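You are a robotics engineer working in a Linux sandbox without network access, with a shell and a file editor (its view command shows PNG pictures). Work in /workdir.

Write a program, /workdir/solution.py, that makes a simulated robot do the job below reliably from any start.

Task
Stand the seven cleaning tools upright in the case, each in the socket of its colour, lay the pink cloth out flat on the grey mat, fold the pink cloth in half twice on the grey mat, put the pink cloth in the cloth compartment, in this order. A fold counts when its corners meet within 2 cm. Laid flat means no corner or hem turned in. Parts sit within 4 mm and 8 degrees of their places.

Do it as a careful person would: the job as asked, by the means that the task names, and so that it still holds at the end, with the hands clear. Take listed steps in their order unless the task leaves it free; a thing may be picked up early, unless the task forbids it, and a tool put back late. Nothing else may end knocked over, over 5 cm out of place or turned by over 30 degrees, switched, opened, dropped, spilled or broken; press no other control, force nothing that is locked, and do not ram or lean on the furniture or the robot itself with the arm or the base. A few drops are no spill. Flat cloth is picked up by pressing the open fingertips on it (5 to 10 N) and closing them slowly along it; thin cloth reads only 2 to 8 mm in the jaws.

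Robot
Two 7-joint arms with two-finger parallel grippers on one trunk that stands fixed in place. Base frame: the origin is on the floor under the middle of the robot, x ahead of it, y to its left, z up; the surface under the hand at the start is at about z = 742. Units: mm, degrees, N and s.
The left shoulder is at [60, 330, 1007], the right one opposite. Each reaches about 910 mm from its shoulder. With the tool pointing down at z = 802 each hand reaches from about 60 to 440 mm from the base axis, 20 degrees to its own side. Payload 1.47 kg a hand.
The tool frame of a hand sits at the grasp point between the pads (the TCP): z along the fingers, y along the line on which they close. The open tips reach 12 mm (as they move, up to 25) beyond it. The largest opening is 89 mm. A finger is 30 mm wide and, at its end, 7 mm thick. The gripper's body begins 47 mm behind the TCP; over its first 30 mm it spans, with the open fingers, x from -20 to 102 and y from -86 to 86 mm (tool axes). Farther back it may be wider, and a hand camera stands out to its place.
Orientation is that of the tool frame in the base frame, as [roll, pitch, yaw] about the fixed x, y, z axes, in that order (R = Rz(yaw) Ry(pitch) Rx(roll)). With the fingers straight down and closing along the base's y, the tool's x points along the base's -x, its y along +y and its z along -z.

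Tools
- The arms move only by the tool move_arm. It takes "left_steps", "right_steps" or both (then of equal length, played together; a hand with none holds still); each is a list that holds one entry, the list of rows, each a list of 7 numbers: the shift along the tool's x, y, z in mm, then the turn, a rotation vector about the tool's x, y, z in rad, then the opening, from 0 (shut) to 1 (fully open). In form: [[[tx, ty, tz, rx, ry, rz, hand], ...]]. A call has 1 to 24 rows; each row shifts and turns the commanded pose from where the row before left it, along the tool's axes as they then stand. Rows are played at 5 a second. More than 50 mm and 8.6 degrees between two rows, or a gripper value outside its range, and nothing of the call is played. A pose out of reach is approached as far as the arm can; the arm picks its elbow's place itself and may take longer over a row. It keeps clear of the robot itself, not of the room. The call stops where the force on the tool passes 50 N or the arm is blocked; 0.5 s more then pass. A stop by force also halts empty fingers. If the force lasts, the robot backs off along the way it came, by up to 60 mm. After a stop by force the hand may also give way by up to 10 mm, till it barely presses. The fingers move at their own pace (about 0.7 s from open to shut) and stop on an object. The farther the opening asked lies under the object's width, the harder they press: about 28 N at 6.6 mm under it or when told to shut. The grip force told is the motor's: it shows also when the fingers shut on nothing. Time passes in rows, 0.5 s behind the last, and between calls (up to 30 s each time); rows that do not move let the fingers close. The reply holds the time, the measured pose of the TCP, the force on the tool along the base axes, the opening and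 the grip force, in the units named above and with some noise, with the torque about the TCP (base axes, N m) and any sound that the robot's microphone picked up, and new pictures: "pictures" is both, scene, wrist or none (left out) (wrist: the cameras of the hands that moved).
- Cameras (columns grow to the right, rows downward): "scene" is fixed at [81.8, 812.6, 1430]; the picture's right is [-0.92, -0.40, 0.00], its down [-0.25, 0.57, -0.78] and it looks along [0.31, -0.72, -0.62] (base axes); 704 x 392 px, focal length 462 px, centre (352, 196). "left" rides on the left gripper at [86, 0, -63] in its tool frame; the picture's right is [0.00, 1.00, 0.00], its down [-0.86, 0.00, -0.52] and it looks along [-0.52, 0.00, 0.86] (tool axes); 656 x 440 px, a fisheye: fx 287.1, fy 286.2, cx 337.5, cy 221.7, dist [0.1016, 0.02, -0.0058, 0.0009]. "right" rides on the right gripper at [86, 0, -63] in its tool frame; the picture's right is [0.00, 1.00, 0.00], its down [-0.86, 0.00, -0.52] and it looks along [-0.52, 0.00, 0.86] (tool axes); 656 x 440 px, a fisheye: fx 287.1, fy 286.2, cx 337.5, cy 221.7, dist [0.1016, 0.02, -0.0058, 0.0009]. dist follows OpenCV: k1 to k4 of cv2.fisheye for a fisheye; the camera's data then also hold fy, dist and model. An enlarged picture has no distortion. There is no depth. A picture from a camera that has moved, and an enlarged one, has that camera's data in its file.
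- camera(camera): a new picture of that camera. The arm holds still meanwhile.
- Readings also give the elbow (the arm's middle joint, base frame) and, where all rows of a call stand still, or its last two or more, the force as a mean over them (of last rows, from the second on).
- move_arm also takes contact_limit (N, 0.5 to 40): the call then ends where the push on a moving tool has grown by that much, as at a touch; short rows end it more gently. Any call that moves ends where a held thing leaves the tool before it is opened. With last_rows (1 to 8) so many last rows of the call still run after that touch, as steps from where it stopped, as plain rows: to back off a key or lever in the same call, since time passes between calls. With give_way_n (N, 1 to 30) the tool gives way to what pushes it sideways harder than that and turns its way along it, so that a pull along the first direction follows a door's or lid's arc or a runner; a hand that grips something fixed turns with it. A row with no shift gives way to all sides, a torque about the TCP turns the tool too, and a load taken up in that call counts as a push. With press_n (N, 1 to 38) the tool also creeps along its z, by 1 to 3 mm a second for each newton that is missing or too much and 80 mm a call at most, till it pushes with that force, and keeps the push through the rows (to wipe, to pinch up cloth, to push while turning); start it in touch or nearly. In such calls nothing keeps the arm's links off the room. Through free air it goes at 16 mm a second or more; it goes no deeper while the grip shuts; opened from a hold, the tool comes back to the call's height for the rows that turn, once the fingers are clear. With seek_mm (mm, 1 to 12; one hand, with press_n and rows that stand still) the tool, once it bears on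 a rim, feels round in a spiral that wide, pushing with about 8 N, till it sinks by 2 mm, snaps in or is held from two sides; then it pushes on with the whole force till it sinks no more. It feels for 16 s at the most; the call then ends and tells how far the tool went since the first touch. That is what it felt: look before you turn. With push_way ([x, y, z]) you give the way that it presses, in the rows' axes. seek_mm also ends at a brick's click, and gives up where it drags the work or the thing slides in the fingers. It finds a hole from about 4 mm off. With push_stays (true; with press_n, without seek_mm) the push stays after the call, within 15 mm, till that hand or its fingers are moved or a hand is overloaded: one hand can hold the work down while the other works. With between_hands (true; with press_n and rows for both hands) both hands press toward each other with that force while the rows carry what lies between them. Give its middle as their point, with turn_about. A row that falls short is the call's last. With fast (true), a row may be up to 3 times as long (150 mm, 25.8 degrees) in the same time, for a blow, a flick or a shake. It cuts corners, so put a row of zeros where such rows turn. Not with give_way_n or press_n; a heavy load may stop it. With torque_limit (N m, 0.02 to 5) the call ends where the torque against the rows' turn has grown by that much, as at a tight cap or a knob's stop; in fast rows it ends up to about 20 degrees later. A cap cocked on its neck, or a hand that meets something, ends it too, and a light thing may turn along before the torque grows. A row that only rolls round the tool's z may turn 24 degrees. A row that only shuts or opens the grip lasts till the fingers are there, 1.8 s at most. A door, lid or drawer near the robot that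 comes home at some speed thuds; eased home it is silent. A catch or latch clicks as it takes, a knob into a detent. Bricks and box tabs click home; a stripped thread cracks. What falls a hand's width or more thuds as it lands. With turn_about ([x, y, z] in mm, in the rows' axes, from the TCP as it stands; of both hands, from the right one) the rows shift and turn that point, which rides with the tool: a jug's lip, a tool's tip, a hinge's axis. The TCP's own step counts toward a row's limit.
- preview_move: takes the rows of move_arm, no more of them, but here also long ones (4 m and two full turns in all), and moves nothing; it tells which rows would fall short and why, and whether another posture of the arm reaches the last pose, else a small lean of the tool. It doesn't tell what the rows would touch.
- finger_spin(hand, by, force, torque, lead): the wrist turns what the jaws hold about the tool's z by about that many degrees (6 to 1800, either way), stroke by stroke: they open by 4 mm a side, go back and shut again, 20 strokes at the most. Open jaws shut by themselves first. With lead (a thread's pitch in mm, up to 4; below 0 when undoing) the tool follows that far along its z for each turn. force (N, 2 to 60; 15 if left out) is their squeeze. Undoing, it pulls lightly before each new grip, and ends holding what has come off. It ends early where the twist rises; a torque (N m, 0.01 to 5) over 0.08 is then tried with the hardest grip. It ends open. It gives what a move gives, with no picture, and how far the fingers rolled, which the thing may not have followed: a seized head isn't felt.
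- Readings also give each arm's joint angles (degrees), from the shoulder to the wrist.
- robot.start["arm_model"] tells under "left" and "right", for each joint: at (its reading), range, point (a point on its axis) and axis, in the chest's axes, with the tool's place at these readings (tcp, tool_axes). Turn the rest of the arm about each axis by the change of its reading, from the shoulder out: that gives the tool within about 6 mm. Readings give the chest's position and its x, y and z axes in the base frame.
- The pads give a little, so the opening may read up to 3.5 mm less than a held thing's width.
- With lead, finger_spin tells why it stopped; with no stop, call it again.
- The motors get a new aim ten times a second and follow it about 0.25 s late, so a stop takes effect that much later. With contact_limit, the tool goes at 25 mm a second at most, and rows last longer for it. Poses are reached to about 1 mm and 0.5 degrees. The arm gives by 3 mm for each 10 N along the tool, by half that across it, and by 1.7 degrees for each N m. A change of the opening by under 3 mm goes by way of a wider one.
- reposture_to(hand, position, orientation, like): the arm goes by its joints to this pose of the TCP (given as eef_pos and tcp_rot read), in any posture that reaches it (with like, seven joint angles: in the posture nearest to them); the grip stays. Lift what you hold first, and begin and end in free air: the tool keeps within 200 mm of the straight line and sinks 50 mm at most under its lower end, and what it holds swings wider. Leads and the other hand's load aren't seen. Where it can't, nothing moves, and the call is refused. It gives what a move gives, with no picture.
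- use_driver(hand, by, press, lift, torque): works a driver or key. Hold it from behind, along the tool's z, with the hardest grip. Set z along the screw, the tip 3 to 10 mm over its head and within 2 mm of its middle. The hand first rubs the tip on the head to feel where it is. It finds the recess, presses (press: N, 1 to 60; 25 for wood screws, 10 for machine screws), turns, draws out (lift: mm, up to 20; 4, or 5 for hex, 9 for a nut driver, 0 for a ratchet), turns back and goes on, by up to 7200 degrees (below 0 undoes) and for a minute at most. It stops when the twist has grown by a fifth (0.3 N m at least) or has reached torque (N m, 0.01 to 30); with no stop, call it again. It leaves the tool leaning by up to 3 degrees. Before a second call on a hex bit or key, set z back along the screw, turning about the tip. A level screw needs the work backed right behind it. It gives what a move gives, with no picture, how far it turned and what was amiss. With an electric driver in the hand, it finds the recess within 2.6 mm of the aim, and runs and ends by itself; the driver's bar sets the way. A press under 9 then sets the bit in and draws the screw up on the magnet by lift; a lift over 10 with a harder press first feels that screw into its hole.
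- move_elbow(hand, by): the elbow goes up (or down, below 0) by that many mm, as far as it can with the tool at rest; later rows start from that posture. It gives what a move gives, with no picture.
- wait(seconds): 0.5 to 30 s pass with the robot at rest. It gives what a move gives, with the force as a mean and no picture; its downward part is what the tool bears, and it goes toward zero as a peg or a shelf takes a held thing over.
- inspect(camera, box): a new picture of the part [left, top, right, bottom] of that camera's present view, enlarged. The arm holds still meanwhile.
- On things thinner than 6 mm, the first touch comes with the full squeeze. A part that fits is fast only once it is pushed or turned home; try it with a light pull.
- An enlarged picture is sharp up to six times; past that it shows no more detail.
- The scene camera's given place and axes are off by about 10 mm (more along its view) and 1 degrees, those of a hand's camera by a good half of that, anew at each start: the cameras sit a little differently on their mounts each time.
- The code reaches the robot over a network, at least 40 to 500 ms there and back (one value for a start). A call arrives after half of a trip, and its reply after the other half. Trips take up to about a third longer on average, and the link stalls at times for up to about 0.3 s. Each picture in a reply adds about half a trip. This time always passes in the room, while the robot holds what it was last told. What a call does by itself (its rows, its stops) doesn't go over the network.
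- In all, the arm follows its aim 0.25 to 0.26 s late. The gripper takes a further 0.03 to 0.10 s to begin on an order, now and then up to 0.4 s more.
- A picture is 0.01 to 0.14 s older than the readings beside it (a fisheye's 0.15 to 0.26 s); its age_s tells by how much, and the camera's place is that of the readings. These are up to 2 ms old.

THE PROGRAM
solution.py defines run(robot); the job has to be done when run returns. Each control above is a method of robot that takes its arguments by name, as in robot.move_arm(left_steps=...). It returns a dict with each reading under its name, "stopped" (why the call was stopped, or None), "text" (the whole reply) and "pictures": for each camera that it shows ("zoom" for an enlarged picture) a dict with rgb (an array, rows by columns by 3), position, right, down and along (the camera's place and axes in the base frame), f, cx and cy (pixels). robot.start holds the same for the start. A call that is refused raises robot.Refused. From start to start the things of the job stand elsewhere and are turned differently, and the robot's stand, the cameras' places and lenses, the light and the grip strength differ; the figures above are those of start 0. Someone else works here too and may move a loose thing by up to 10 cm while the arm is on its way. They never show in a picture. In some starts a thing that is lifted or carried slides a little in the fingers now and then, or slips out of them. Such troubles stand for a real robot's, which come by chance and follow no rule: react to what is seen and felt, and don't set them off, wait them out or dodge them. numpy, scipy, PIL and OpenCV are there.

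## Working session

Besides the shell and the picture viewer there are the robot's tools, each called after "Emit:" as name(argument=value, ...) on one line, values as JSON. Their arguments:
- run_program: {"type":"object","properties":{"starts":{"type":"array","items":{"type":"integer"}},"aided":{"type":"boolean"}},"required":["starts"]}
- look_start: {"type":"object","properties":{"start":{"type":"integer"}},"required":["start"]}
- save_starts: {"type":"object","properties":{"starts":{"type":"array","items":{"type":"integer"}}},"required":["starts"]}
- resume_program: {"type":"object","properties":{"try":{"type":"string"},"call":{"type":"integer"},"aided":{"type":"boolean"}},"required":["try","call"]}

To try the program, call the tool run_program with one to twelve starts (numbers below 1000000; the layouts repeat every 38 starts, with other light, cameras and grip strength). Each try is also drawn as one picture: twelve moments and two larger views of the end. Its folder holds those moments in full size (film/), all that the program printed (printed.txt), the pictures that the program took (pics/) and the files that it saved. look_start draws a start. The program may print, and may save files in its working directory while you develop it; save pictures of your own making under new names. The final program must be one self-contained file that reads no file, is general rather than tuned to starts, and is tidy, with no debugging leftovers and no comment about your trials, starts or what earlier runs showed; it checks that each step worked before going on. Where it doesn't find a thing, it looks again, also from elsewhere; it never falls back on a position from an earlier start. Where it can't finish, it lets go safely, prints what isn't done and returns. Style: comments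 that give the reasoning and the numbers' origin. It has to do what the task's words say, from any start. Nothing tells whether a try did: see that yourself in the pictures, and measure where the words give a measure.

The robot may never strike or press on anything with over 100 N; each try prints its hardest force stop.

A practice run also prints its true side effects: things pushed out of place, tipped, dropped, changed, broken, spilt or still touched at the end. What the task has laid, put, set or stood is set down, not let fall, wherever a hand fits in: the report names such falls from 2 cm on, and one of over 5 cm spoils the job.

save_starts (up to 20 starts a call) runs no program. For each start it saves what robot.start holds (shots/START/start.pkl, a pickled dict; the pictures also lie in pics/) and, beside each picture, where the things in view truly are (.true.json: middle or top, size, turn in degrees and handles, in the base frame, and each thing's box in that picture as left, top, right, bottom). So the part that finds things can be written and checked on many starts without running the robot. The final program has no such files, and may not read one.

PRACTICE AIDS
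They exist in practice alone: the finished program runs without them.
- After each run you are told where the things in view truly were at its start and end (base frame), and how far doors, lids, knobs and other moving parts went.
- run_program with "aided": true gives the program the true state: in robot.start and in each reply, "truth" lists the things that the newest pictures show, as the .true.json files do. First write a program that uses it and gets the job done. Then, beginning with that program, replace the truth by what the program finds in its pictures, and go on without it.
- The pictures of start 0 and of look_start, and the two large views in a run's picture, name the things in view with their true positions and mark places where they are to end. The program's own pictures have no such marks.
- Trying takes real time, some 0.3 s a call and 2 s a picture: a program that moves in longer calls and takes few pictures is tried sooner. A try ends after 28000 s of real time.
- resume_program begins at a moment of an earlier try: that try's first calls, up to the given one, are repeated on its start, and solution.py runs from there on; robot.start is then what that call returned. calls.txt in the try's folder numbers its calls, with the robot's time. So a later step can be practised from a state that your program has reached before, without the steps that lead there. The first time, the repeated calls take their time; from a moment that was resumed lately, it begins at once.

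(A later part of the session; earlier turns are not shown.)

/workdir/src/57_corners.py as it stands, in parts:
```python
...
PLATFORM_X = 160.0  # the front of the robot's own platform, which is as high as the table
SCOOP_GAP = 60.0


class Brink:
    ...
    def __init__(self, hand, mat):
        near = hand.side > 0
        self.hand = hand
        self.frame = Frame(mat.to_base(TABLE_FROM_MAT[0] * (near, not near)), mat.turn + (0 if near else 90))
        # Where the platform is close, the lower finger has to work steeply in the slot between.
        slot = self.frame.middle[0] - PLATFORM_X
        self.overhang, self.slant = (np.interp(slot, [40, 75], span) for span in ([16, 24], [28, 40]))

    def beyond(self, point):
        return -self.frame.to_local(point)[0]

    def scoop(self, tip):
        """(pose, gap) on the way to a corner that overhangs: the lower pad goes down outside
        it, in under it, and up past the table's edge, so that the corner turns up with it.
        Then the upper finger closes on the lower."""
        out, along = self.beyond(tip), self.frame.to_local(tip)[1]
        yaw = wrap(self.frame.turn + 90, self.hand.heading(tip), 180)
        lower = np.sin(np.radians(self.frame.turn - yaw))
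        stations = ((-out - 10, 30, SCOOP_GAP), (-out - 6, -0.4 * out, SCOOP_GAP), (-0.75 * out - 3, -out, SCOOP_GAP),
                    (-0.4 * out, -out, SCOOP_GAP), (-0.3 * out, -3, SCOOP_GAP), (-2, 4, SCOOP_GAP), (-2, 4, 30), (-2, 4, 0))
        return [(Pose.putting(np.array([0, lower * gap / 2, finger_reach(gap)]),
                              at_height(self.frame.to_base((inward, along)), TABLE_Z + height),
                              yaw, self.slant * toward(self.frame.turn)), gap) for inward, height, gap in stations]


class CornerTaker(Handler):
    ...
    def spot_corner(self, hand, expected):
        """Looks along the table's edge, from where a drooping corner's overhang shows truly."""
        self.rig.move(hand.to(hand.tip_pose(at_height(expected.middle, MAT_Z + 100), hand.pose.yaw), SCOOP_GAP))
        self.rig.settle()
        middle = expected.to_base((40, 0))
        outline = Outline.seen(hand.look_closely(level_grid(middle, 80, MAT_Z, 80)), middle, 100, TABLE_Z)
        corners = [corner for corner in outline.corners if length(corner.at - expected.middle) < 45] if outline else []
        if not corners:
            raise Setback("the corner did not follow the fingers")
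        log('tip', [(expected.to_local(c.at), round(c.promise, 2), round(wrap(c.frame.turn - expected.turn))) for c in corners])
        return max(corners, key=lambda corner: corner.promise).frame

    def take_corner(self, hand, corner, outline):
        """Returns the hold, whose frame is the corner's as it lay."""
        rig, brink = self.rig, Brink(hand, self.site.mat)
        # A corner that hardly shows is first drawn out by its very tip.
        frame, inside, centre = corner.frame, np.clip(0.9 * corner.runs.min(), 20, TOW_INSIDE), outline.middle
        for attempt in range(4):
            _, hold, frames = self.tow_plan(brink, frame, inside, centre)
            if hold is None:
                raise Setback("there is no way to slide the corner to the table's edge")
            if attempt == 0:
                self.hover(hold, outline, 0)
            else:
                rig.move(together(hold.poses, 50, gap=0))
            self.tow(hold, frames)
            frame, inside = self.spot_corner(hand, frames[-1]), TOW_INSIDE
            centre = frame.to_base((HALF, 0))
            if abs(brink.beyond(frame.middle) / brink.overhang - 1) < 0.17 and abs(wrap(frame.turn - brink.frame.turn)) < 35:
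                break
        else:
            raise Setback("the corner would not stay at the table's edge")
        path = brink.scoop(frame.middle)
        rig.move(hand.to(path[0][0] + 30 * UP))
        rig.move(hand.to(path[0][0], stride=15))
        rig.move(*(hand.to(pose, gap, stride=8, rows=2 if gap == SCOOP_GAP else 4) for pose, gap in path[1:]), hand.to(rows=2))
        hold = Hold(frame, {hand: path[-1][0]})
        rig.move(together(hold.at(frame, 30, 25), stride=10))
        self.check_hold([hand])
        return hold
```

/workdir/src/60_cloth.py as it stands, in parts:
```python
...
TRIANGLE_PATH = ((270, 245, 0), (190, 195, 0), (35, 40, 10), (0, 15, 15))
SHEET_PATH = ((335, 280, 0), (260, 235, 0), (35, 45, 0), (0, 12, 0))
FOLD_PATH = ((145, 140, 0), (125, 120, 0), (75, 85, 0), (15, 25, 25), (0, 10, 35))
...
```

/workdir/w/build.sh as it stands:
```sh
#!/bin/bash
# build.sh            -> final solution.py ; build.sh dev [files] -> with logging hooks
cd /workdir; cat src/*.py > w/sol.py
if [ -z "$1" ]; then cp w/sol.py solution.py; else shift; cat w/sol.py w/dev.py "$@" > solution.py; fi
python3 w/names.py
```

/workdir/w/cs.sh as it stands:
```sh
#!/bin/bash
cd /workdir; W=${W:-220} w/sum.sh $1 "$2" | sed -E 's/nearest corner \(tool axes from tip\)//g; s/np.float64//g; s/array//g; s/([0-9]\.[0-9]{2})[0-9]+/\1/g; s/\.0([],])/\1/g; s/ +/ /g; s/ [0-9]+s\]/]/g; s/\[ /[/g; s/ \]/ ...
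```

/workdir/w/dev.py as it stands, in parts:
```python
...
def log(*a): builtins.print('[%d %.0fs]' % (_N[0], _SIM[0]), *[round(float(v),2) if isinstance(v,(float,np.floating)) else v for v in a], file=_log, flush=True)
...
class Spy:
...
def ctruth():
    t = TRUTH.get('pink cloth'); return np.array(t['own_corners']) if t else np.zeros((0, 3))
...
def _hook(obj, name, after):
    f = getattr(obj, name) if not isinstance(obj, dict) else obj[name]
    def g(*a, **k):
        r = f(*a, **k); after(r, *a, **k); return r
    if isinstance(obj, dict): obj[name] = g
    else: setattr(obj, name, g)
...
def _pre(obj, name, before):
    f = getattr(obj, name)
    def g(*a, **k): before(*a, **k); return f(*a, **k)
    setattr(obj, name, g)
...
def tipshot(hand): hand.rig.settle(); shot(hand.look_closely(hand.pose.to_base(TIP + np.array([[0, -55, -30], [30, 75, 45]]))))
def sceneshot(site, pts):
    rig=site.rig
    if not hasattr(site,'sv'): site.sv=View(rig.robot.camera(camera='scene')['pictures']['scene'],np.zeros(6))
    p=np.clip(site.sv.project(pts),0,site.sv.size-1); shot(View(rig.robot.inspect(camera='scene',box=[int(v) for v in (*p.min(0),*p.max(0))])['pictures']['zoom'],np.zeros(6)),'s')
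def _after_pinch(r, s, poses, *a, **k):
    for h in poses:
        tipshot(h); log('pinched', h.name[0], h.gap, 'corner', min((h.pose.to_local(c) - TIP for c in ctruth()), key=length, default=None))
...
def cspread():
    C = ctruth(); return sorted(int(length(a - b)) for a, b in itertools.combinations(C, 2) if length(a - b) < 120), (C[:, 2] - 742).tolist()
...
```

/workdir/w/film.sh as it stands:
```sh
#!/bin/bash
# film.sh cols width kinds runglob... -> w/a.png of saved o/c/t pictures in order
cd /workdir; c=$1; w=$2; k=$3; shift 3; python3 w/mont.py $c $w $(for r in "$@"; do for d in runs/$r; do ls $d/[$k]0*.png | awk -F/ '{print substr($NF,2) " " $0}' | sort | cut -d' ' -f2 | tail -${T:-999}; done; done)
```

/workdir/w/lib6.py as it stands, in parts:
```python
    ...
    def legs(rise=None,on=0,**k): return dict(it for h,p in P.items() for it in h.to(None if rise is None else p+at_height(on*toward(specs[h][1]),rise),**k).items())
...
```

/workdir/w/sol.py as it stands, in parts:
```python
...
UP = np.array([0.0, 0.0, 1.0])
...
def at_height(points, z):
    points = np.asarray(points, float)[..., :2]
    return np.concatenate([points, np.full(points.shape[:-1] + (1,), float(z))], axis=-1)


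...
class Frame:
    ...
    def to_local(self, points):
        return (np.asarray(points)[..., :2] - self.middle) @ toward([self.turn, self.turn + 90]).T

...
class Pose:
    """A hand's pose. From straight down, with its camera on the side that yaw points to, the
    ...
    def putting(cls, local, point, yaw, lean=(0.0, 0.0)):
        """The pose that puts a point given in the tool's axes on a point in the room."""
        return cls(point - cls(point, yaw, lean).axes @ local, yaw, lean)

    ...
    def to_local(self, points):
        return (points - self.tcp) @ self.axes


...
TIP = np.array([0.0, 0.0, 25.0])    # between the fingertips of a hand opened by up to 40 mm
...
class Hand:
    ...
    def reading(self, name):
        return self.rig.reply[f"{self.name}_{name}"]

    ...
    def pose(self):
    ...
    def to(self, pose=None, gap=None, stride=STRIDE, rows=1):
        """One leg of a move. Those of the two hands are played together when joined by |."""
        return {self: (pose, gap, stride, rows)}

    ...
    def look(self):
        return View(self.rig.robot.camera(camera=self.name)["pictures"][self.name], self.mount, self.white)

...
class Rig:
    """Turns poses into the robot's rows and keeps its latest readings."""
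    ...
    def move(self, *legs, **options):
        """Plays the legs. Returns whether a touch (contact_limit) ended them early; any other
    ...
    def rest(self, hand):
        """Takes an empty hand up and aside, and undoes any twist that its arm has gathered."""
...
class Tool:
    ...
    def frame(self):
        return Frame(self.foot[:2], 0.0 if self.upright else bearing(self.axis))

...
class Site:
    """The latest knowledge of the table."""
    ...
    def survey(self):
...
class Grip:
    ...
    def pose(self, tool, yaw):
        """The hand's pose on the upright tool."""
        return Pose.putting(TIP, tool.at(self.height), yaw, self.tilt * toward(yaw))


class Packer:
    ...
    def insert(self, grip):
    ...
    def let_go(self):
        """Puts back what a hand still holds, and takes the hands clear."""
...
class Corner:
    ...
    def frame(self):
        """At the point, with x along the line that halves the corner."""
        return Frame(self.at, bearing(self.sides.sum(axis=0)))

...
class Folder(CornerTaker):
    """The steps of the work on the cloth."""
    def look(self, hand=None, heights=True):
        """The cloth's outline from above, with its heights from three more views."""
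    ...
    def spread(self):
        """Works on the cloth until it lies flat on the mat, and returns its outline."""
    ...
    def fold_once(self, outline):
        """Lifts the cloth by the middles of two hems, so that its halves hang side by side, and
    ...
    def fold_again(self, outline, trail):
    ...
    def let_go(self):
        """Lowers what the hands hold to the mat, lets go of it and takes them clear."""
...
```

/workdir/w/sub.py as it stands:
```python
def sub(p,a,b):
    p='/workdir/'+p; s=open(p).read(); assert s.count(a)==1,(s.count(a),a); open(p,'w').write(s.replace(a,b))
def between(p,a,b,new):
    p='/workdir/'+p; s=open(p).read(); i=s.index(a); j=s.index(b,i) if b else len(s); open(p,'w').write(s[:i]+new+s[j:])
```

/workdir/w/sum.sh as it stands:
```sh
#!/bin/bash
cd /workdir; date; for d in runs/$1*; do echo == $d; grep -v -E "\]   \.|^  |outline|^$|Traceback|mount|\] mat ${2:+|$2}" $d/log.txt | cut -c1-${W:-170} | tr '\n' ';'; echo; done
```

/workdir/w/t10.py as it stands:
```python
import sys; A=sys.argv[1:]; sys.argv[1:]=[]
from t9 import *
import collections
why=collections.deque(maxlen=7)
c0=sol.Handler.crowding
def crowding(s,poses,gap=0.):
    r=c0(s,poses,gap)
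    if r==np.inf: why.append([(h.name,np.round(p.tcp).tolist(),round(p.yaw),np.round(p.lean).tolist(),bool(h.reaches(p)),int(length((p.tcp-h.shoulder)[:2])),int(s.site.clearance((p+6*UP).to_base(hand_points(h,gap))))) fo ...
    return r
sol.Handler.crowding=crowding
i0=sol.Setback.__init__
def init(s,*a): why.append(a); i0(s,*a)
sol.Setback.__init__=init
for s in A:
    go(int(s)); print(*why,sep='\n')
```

```bash
cd /workdir && python3 - <<'E'
import sys; sys.path.insert(0,'w')
from sub import *
p='src/57_corners.py'
sub(p,'SCOOP_GAP = 60.0\n','SCOOP_SLANT = 30.0\n')
between(p,'        # Where the platform is close','    def beyond','''        # Where the platform is close, the lower finger has to work in the slot between.
        self.overhang = np.interp(self.frame.middle[0] - PLATFORM_X, [40, 75], [16, 23])

''')
between(p,'        stations = ((-out - 10','        return [(Pose.putting','''        wide = 2 * out + 22     # keeps the upper finger 11 mm over the table
        stations = ((-out - 10, 30, wide), (-out - 6, -0.4 * out, wide), (-0.8 * out - 3, -out, wide),
                    (-0.52 * out, -out, wide), (-0.4 * out, -4, wide), (-2, 4, wide), (-2, 4, wide / 2), (-2, 4, 0))
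''')
sub(p,'self.slant * toward','SCOOP_SLANT * toward')
sub(p,'hand.pose.yaw), SCOOP_GAP))','hand.pose.yaw), 60))')
sub(p,'rows=2 if gap == SCOOP_GAP else 4','rows=2 if gap == path[0][1] else 4')
sub(p,'rig.move(hand.to(path[0][0] + 30 * UP))','rig.move(hand.to(path[0][0] + 30 * UP, path[0][1]))')
sub('src/60_cloth.py','SHEET_PATH = ((335, 280, 0), (260, 235, 0), (35, 45, 0), (0, 12, 0))','SHEET_PATH = ((315, 280, 0), (240, 232, 0), (35, 45, 10), (0, 12, 10))')
E
w/build.sh; cd w; for s in 7 1 4 0 11 16; do python3 t9.py $s 2>&1 | tail -3 & done; wait
```

```text
UNDEFINED {'log'}
16 [ 660. -255.] tip[  20 -215]/90 @[  80 -135]/130 [[-4, 22]] @[-35   0]/-160 [[-12, -7], [-15, 17]] tip[-233  -59]/20 @[-165    0]/5 [[23, 24], [17, -16]] fold1 15.2 5.0 -20.0 [ 0 12] @[-110   25]/-20 [[15, -11], [22, -17]] SETBACK there is no room for the second fold sim 157 cpu 8
11 [610.  45.] tip[ -30 -215]/90 @[  95 -160]/130 [[-14, 25]] @[0 0]/170 [[-15, 3], [-10, 31]] tip[-233  -24]/0 @[-160  -10]/0 [[13, 10], [12, -13]] fold1 4.8 180.0 120.0 [0 0] @[ 20 -30]/120 [[-17, 30], [13, 19]] fold2 1.6 210.0 165.0 [12 20] @[ 60 -15]/165 [[-17, 28], [-14, -20]] sim 190 cpu 9
0 [ 410. -155.] tip[  20 -215]/90 @[ 145 -160]/130 [[-19, 23]] @[50 60]/140 [[-11, 10], [2, 36]] tip[-226  140]/0 @[-80  20]/0 [[-1, 13], [18, -5]] fold1 4.4 180.0 240.0 [ 0 12] @[30 50]/-120 [[-17, -30], [-9, -34]] fold2 1.7 -210.0 -195.0 [20 12] @[ 60 -15]/164 [[-35, -15], [-31, 21]] sim 194 cpu 10
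4 [610. -55.] tip[  20 -215]/90 @[ 120 -160]/130 [[-10, 25]] @[0 0]/170 [[-15, 3], [-8, 29]] tip[-233   26]/0 @[-160   10]/0 [[12, 13], [13, -10]] fold1 4.4 180.0 240.0 [0 0] @[20 30]/-120 [[14, -19], [-17, -30]] fold2 1.7 -210.0 -180.0 [12 20] @[45 10]/-180 [[-17, -22], [-21, 26]] sim 186 cpu 10
1 [ 560. -105.] tip[  20 -215]/90 @[ 170 -145]/140 [[-11, 21]] @[0 0]/140 [[-4, 5], [7, 25]] tip[-233   55]/0 @[-145  -10]/5 [[12, 19], [17, -4]] fold1 3.5 185.0 230.0 [0 0] @[35 45]/-130 [[-2, -21], [-22, -27]] fold2 1.7 -220.0 -165.0 [12 20] @[60 15]/-165 [[-23, -26], [-25, 15]] sim 191 cpu 10
7 [ 560. -155.] tip[  20 -215]/90 @[ 170 -145]/140 [[-11, 20]] @[ 170 -145]/140 [[4, 22]] @[0 0]/-160 [[-14, -5], [-9, 24]] tip[-233  -10]/0 @[-145  -10]/5 [[14, 22], [21, -5]] fold1 3.3 185.0 230.0 [0 0] @[35 45]/-130 [[-5, -23], [-22, -27]] fold2 1.7 -220.0 -180.0 [12 20] @[35 20]/179 [[-21, -23], [-35, 20]] sim 213 cpu 10
```

```bash
cd /workdir && cat > w/exp3.py <<'E'
import sys
def _hang(s, hold, goal, path):
    T=np.array([h.tip for h in hold.poses]); sceneshot(s.site, np.r_[T+[90,90,40],T-[90,90,-40],at_height(T+[90,90,0],742),at_height(T-[90,90,0],742)])
    log('hang',[(h.gap,min((h.pose.to_local(c) - TIP for c in ctruth()), key=length)) for h in hold.poses],hold.poses and np.array(s.rig.right.reading('force')))
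_pre(Handler,'lay',_hang)
_hook(Folder,'take_corner',lambda r,s,h,*a:_after_pinch(r,s,[h]))
_pre(Folder,'release',lambda s,hands:len(hands)>1 and [tipshot(h) for h in hands])
_move=Rig.move
def _move2(s,*legs,**k):
    if SCOOPSHOTS and sys._getframe(1).f_code.co_name=='take_corner' and len(legs)>5:
        h,=legs[0]; _move(s,*legs[:3]); tipshot(h); _move(s,*legs[3:5]); tipshot(h); legs=legs[5:]
    return _move(s,*legs,**k)
Rig.move=_move2
def _limit(s,*a):
    if _SIM[0]>LIMIT: raise TimeoutError
_pre(Folder,'open_up',_limit); _pre(Folder,'lay_triangle',_limit)
def probe(site):
    rig=site.rig; L,R=rig.hands; P=lambda *p:Pose.putting(TIP,np.array(p,float),-90)
    rig.move(L.to(P(300,0,900),0),L.to(P(181,-20,780))); rig.move(L.to(P(181,-20,760),stride=10))
    for p in ((181,-20,732),(215,-20,732),(181,-20,732),(140,-20,732),(181,-20,732),(181,-20,770),(135,-20,770),(135,-20,720)):
        try: log('probe',p,rig.move(L.to(P(*p),stride=2),contact_limit=3),L.tip,np.array(L.reading('force')))
        except Setback as e: log('probe',p,e,L.tip)
    rig.move(L.to(P(200,-20,850)),L.to(P(300,0,900))); rig.rest(L)
def run(robot):
    rig=Rig(Spy(robot)); site=Site(rig); L,R=rig.hands
    try:
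        site.survey(); f=Folder(site); log('MAT',site.mat.middle,site.mat.turn)
        if PROBE and site.mat.middle[0]<450: probe(site)
        for i in range(2):
            try:
                o=f.spread(); log('FLAT',cspread())
                t=f.fold_once(o); o=f.look(heights=False); log('ONCE',cspread(),o.sides,o.missing)
                t=f.fold_again(o,t); o=f.look(heights=False); log('TWICE',cspread(),o.sides,o.missing); break
            except Setback as e:
                log('SETBACK',e); f.let_go()
    except TimeoutError: log('TIME')
    except Exception:
        log(traceback.format_exc()); rig.robot.wait(seconds=1); rig.robot.camera(camera='scene')
LIMIT=190; PROBE=1; SCOOPSHOTS=1
E
w/build.sh dev w/exp3.py
```

```text
(no output)
```

Emit:
run_program(starts=[7,4,18], aided=true)

```text
start 7: the program ran to its end; ended at 195 s after 107 calls; force stops 0; side effects: kit cloth is still touched; picture: runs/033_start7/film.png
truly, at the start (base frame, mm): black kit case middle [618.0, 244.0, 755.0], turned -94.0 degrees; blue screen spray middle [405.0, 447.0, 788.0], turned 42.0 degrees; red air duster middle [441.0, 161.0, 792.0], turned -107.0 degrees; purple dropper bottle middle [427.0, 94.0, 779.0], turned -81.0 degrees; yellow keyboard brush middle [385.0, 283.0, 783.0], turned -88.0 degrees; green gel pot middle [462.0, 235.0, 768.0], turned 141.0 degrees; orange swab tube middle [383.0, 205.0, 782.0], turned 174.0 degrees; teal lens pen middle [472.0, 94.0, 778.0], turned 41.0 degrees; pink cloth middle [587.0, -113.0, 760.0], its own corners [[494.0, -69.0, 757.0], [564.0, -99.0, 743.0], [570.0, -166.0, 765.0], [652.0, -12.0, 743.0]], 32% lying open; grey mat top [560.0, -155.0, 742.0], turned -90.0 degrees; cloth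 compartment top [615.0, 189.0, 746.0], turned -94.0 degrees
truly, at the end (base frame, mm): black kit case middle [618.0, 244.0, 755.0], turned -94.0 degrees; blue screen spray middle [405.0, 447.0, 788.0], turned 42.0 degrees; red air duster middle [441.0, 161.0, 792.0], turned -107.0 degrees; purple dropper bottle middle [427.0, 94.0, 779.0], turned -81.0 degrees; yellow keyboard brush middle [385.0, 283.0, 783.0], turned -88.0 degrees; green gel pot middle [462.0, 235.0, 768.0], turned 141.0 degrees; orange swab tube middle [383.0, 205.0, 782.0], turned 174.0 degrees; teal lens pen middle [472.0, 94.0, 778.0], turned 41.0 degrees; pink cloth middle [594.0, -183.0, 757.0], its own corners [[636.0, -153.0, 743.0], [458.0, -108.0, 750.0], [562.0, -162.0, 743.0], [719.0, -295.0, 786.0]], 43% lying open; grey mat top [560.0, -155.0, 742.0], turned -90.0 degrees; cloth compartment top [615.0, 189.0, 746.0], turned -94.0 degrees; light switch rocker middle [886.0, -330.0, 1143.0], turned to 7.0 degrees (shut -7.0, open 7.0)
truly, parts that move: light switch rocker turns from -7 (shut) to 7 (open) degrees: 7 at the start, 7 to 7 on the way, 7 at the end

start 4: the program ran to its end; ended at 111 s after 74 calls; force stops 0; side effects: none; picture: runs/033_start4/film.png
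truly, at the start (base frame, mm): black kit case middle [718.0, 302.0, 755.0], turned 44.0 degrees; blue screen spray middle [492.0, 196.0, 788.0], turned 156.0 degrees; red air duster middle [598.0, 531.0, 792.0], turned 18.0 degrees; purple dropper bottle middle [480.0, 323.0, 779.0], turned -3.0 degrees; yellow keyboard brush middle [434.0, 333.0, 783.0], turned -75.0 degrees; green gel pot middle [496.0, 499.0, 768.0], turned 178.0 degrees; orange swab tube middle [497.0, 370.0, 782.0], turned 173.0 degrees; teal lens pen middle [446.0, 446.0, 778.0], turned 94.0 degrees; pink cloth middle [662.0, -2.0, 762.0], its own corners [[577.0, 43.0, 750.0], [634.0, -9.0, 743.0], [624.0, -56.0, 754.0], [714.0, 90.0, 743.0]], 24% lying open; grey mat top [610.0, -55.0, 742.0], turned -90.0 degrees; cloth compartment top [757.0, 340.0, 746.0], turned 44.0 degrees
truly, at the end (base frame, mm): black kit case middle [718.0, 302.0, 755.0], turned 44.0 degrees; blue screen spray middle [492.0, 196.0, 788.0], turned 156.0 degrees; red air duster middle [598.0, 531.0, 792.0], turned 18.0 degrees; purple dropper bottle middle [480.0, 323.0, 779.0], turned -3.0 degrees; yellow keyboard brush middle [434.0, 333.0, 783.0], turned -75.0 degrees; green gel pot middle [496.0, 499.0, 768.0], turned 178.0 degrees; orange swab tube middle [497.0, 370.0, 782.0], turned 173.0 degrees; teal lens pen middle [446.0, 446.0, 778.0], turned 94.0 degrees; pink cloth middle [662.0, -2.0, 762.0], its own corners [[577.0, 43.0, 750.0], [634.0, -9.0, 743.0], [624.0, -56.0, 754.0], [714.0, 90.0, 743.0]], 24% lying open; grey mat top [610.0, -55.0, 742.0], turned -90.0 degrees; cloth compartment top [757.0, 340.0, 746.0], turned 44.0 degrees
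truly, parts that move: light switch rocker turns from -7 (shut) to 7 (open) degrees: 7 at the start, 7 to 7 on the way, 7 at the end

start 18: the program ran to its end; ended at 231 s after 147 calls; force stops 0; side effects: none; picture: runs/033_start18/film.png
truly, at the start (base frame, mm): black kit case middle [525.0, 218.0, 755.0], turned 71.0 degrees; blue screen spray middle [293.0, 159.0, 788.0], turned -6.0 degrees; red air duster middle [344.0, 415.0, 792.0], turned 170.0 degrees; purple dropper bottle middle [294.0, 208.0, 779.0], turned 97.0 degrees; yellow keyboard brush middle [309.0, 326.0, 783.0], turned -118.0 degrees; green gel pot middle [270.0, 461.0, 768.0], turned -163.0 degrees; orange swab tube middle [327.0, 72.0, 782.0], turned -122.0 degrees; teal lens pen middle [406.0, 438.0, 778.0], turned -164.0 degrees; pink cloth middle [442.0, -214.0, 762.0], its own corners [[364.0, -175.0, 756.0], [420.0, -201.0, 743.0], [410.0, -270.0, 766.0], [460.0, -118.0, 743.0]], 26% lying open; grey mat top [410.0, -155.0, 742.0], turned -90.0 degrees; cloth compartment top [544.0, 270.0, 746.0], turned 71.0 degrees
truly, at the end (base frame, mm): black kit case middle [525.0, 218.0, 755.0], turned 71.0 degrees; blue screen spray middle [293.0, 159.0, 788.0], turned -6.0 degrees; red air duster middle [344.0, 415.0, 792.0], turned 170.0 degrees; purple dropper bottle middle [294.0, 208.0, 779.0], turned 97.0 degrees; yellow keyboard brush middle [309.0, 326.0, 783.0], turned -118.0 degrees; green gel pot middle [270.0, 461.0, 768.0], turned -163.0 degrees; orange swab tube middle [327.0, 72.0, 782.0], turned -122.0 degrees; teal lens pen middle [406.0, 438.0, 778.0], turned -164.0 degrees; pink cloth middle [448.0, -245.0, 756.0], its own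 corners [[440.0, -129.0, 747.0], [420.0, -201.0, 743.0], [428.0, -368.0, 747.0], [496.0, -148.0, 750.0]], 32% lying open; grey mat top [410.0, -155.0, 742.0], turned -90.0 degrees; cloth compartment top [544.0, 270.0, 746.0], turned 71.0 degrees; teal t-shirt middle [238.0, 836.0, 784.0], its own corners (two of the hem, then the upper outer ends) [[145.0, 828.0, 744.0], [249.0, 855.0, 742.0], [158.0, 708.0, 752.0], [170.0, 896.0, 741.0]], the middle of its top edge [349.0, 804.0, 744.0], 12% lying open
```

```bash
cd /workdir && W=200 w/cs.sh 033; w/film.sh 7 280 ocst '033*'
```

```text
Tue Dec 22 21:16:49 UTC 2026
== runs/033_start18
[40] MAT [412.7 -155.8] 0;[43] probe (181,-20,732) False [180.5 -19.5 732.2] [0.3 -0.8 0.7];[44] probe (215,-20,732) True [193.4 -19.8 732.5] [-0.3 0. 0.1];[45] probe (181,-20,732) False [180.7 -20.3 731.4] [0.5 0.9 -0.6];[46] probe (140,-20,732) the L arm fell short [177.6 -20.4 731.3];[47] probe (181,-20,732) False [180. -19.6 732.4] [0.1 -0.3 -0.3];[48] probe (181,-20,770) False [182.2 -20. 770.9] [0.8 0.4 -0.9];[49] probe (135,-20,770) False [134.1 -20.1 771.] [0.2 0. -0.3];[50] probe (135,-20,720) the L arm fell short [134.1 -19.7 743.6];[66] flat? 0.27 [179.8 195.8 147. 87.3] [13.5 13. 26.3 11.4] 28.0;[66] first [((inf),([460.9,-119.1])),((-0.32),([475.5,-310.7]))];[78] tip [(([25.1,1.2]),(0.2),39)];[87] SETBACK the corner did not follow the fingers;[104] flat? 0.31 [141.6 98.4 168. 212.6] [12.5 7.9 5.8 9.2] 24.0;[104] first [((-0.69),([378.4,-322.5])),((inf),([498.3,-147.8]))];[116] tip [(([5.2,35.5]),(0.87),-38),(([17.3,-18.5]),(0.21),65)];[125] tip [(([2.9,5.1]),(0.81),-17)];[134] tip [(([0.9,9.2]),(0.69),-14)];[143] tip [(([1. ,8.2]),(0.87),-19)];[143] SETBACK the corner would not stay at the table's edge;
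== runs/033_start4
[40] MAT [607. -57.1] 0;[53] flat? 0.27 [113.8 135.6 188.8 136.2] [20.2 7.2 15.6 3.6] 40.0;[53] first [((inf),([713.3,89.5]))];[53] SETBACK no corner of the cloth lies free;[71] flat? 0.26 [113.7 133.1 188.8 138.1] [20.3 7.4 17.9 4.1] 40.0;[71] first [((inf),([712.9,89.2]))];[71] SETBACK no corner of the cloth lies free;
== runs/033_start7
[40] MAT [560.8 -152.7] 0;[54] flat? 0.34 [163.9 80.7 198.7 207.] [15.9 11.9 1.7 17.7] 30.0;[54] first [((-0.66),([650.4,-9.6])),((-0.66),([587.6,-209.2]))];[67] tip [(([9.6,-12.]),(0.0),7)];[76] tip [(([8.1,-6.5]),(0.05),-9)];[85] tip [(([3.5,10.7]),(0.05),-5)];[97] pinched r 2.6 corner [-2.1 -0.9 -24.9];[101] hang [(2.6,([-0.8,-0.1,-24.9]))] [0.3 -0.1 -0.3];[107] far [((0.85),331,([55.5,216.]))] [];[107] TIME;
```

View /workdir/w/a.png

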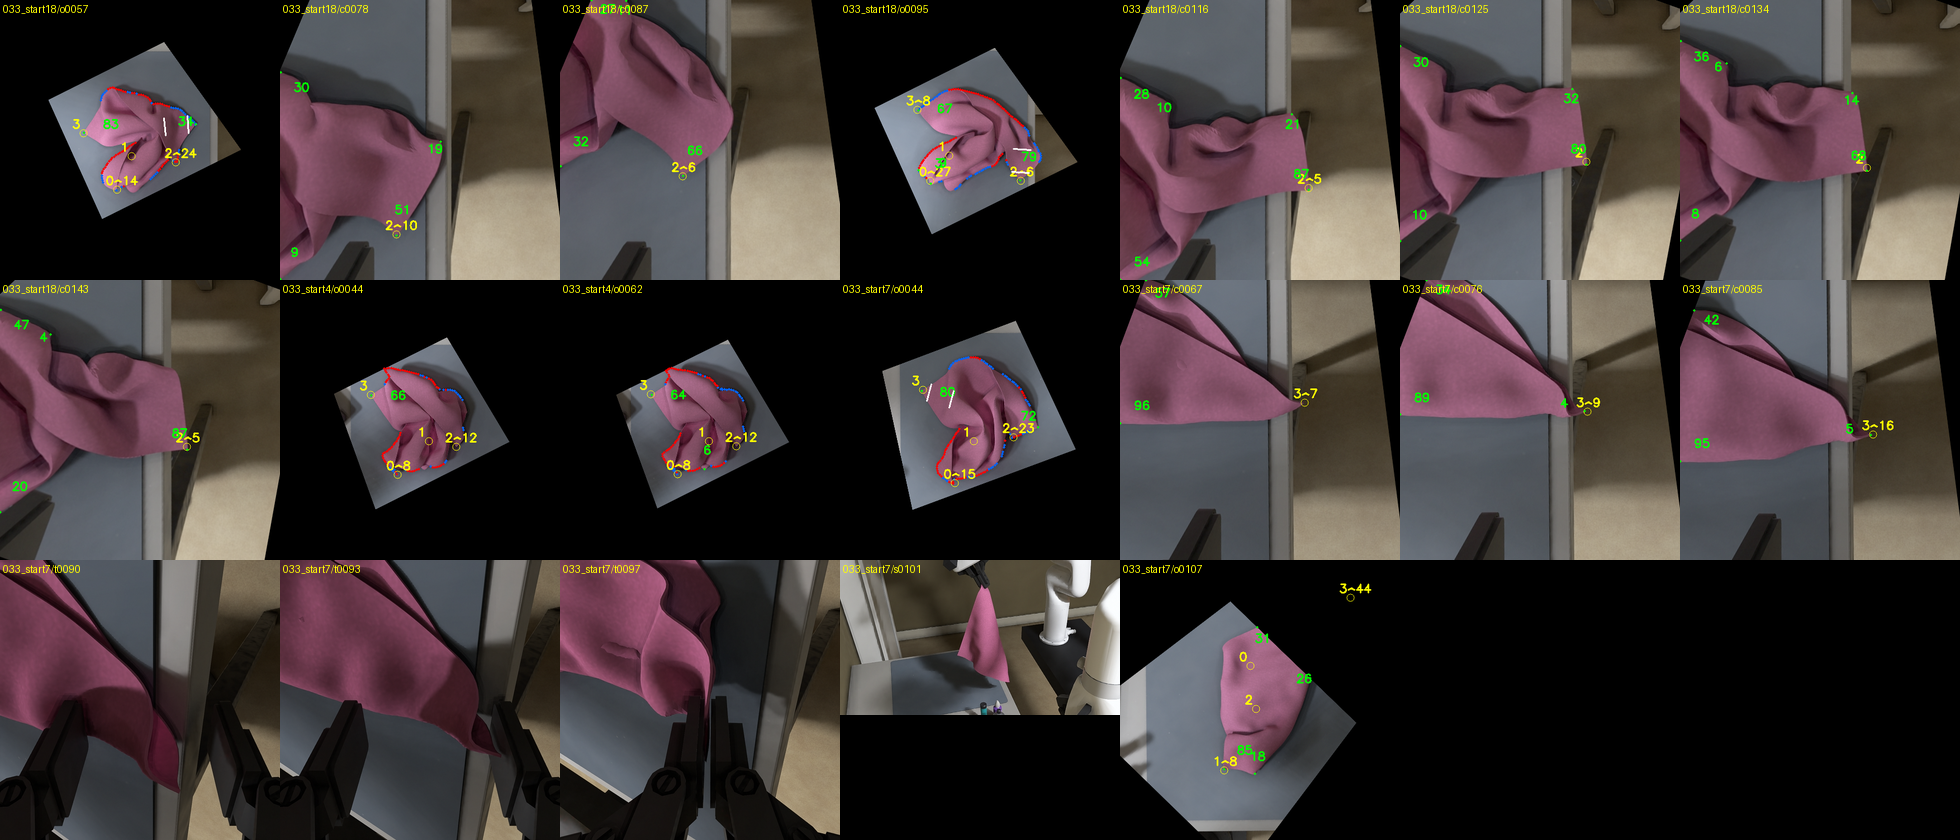

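```bash
cd /workdir
w/film.sh 6 330 o '032*'
```

```text
(no output)
```

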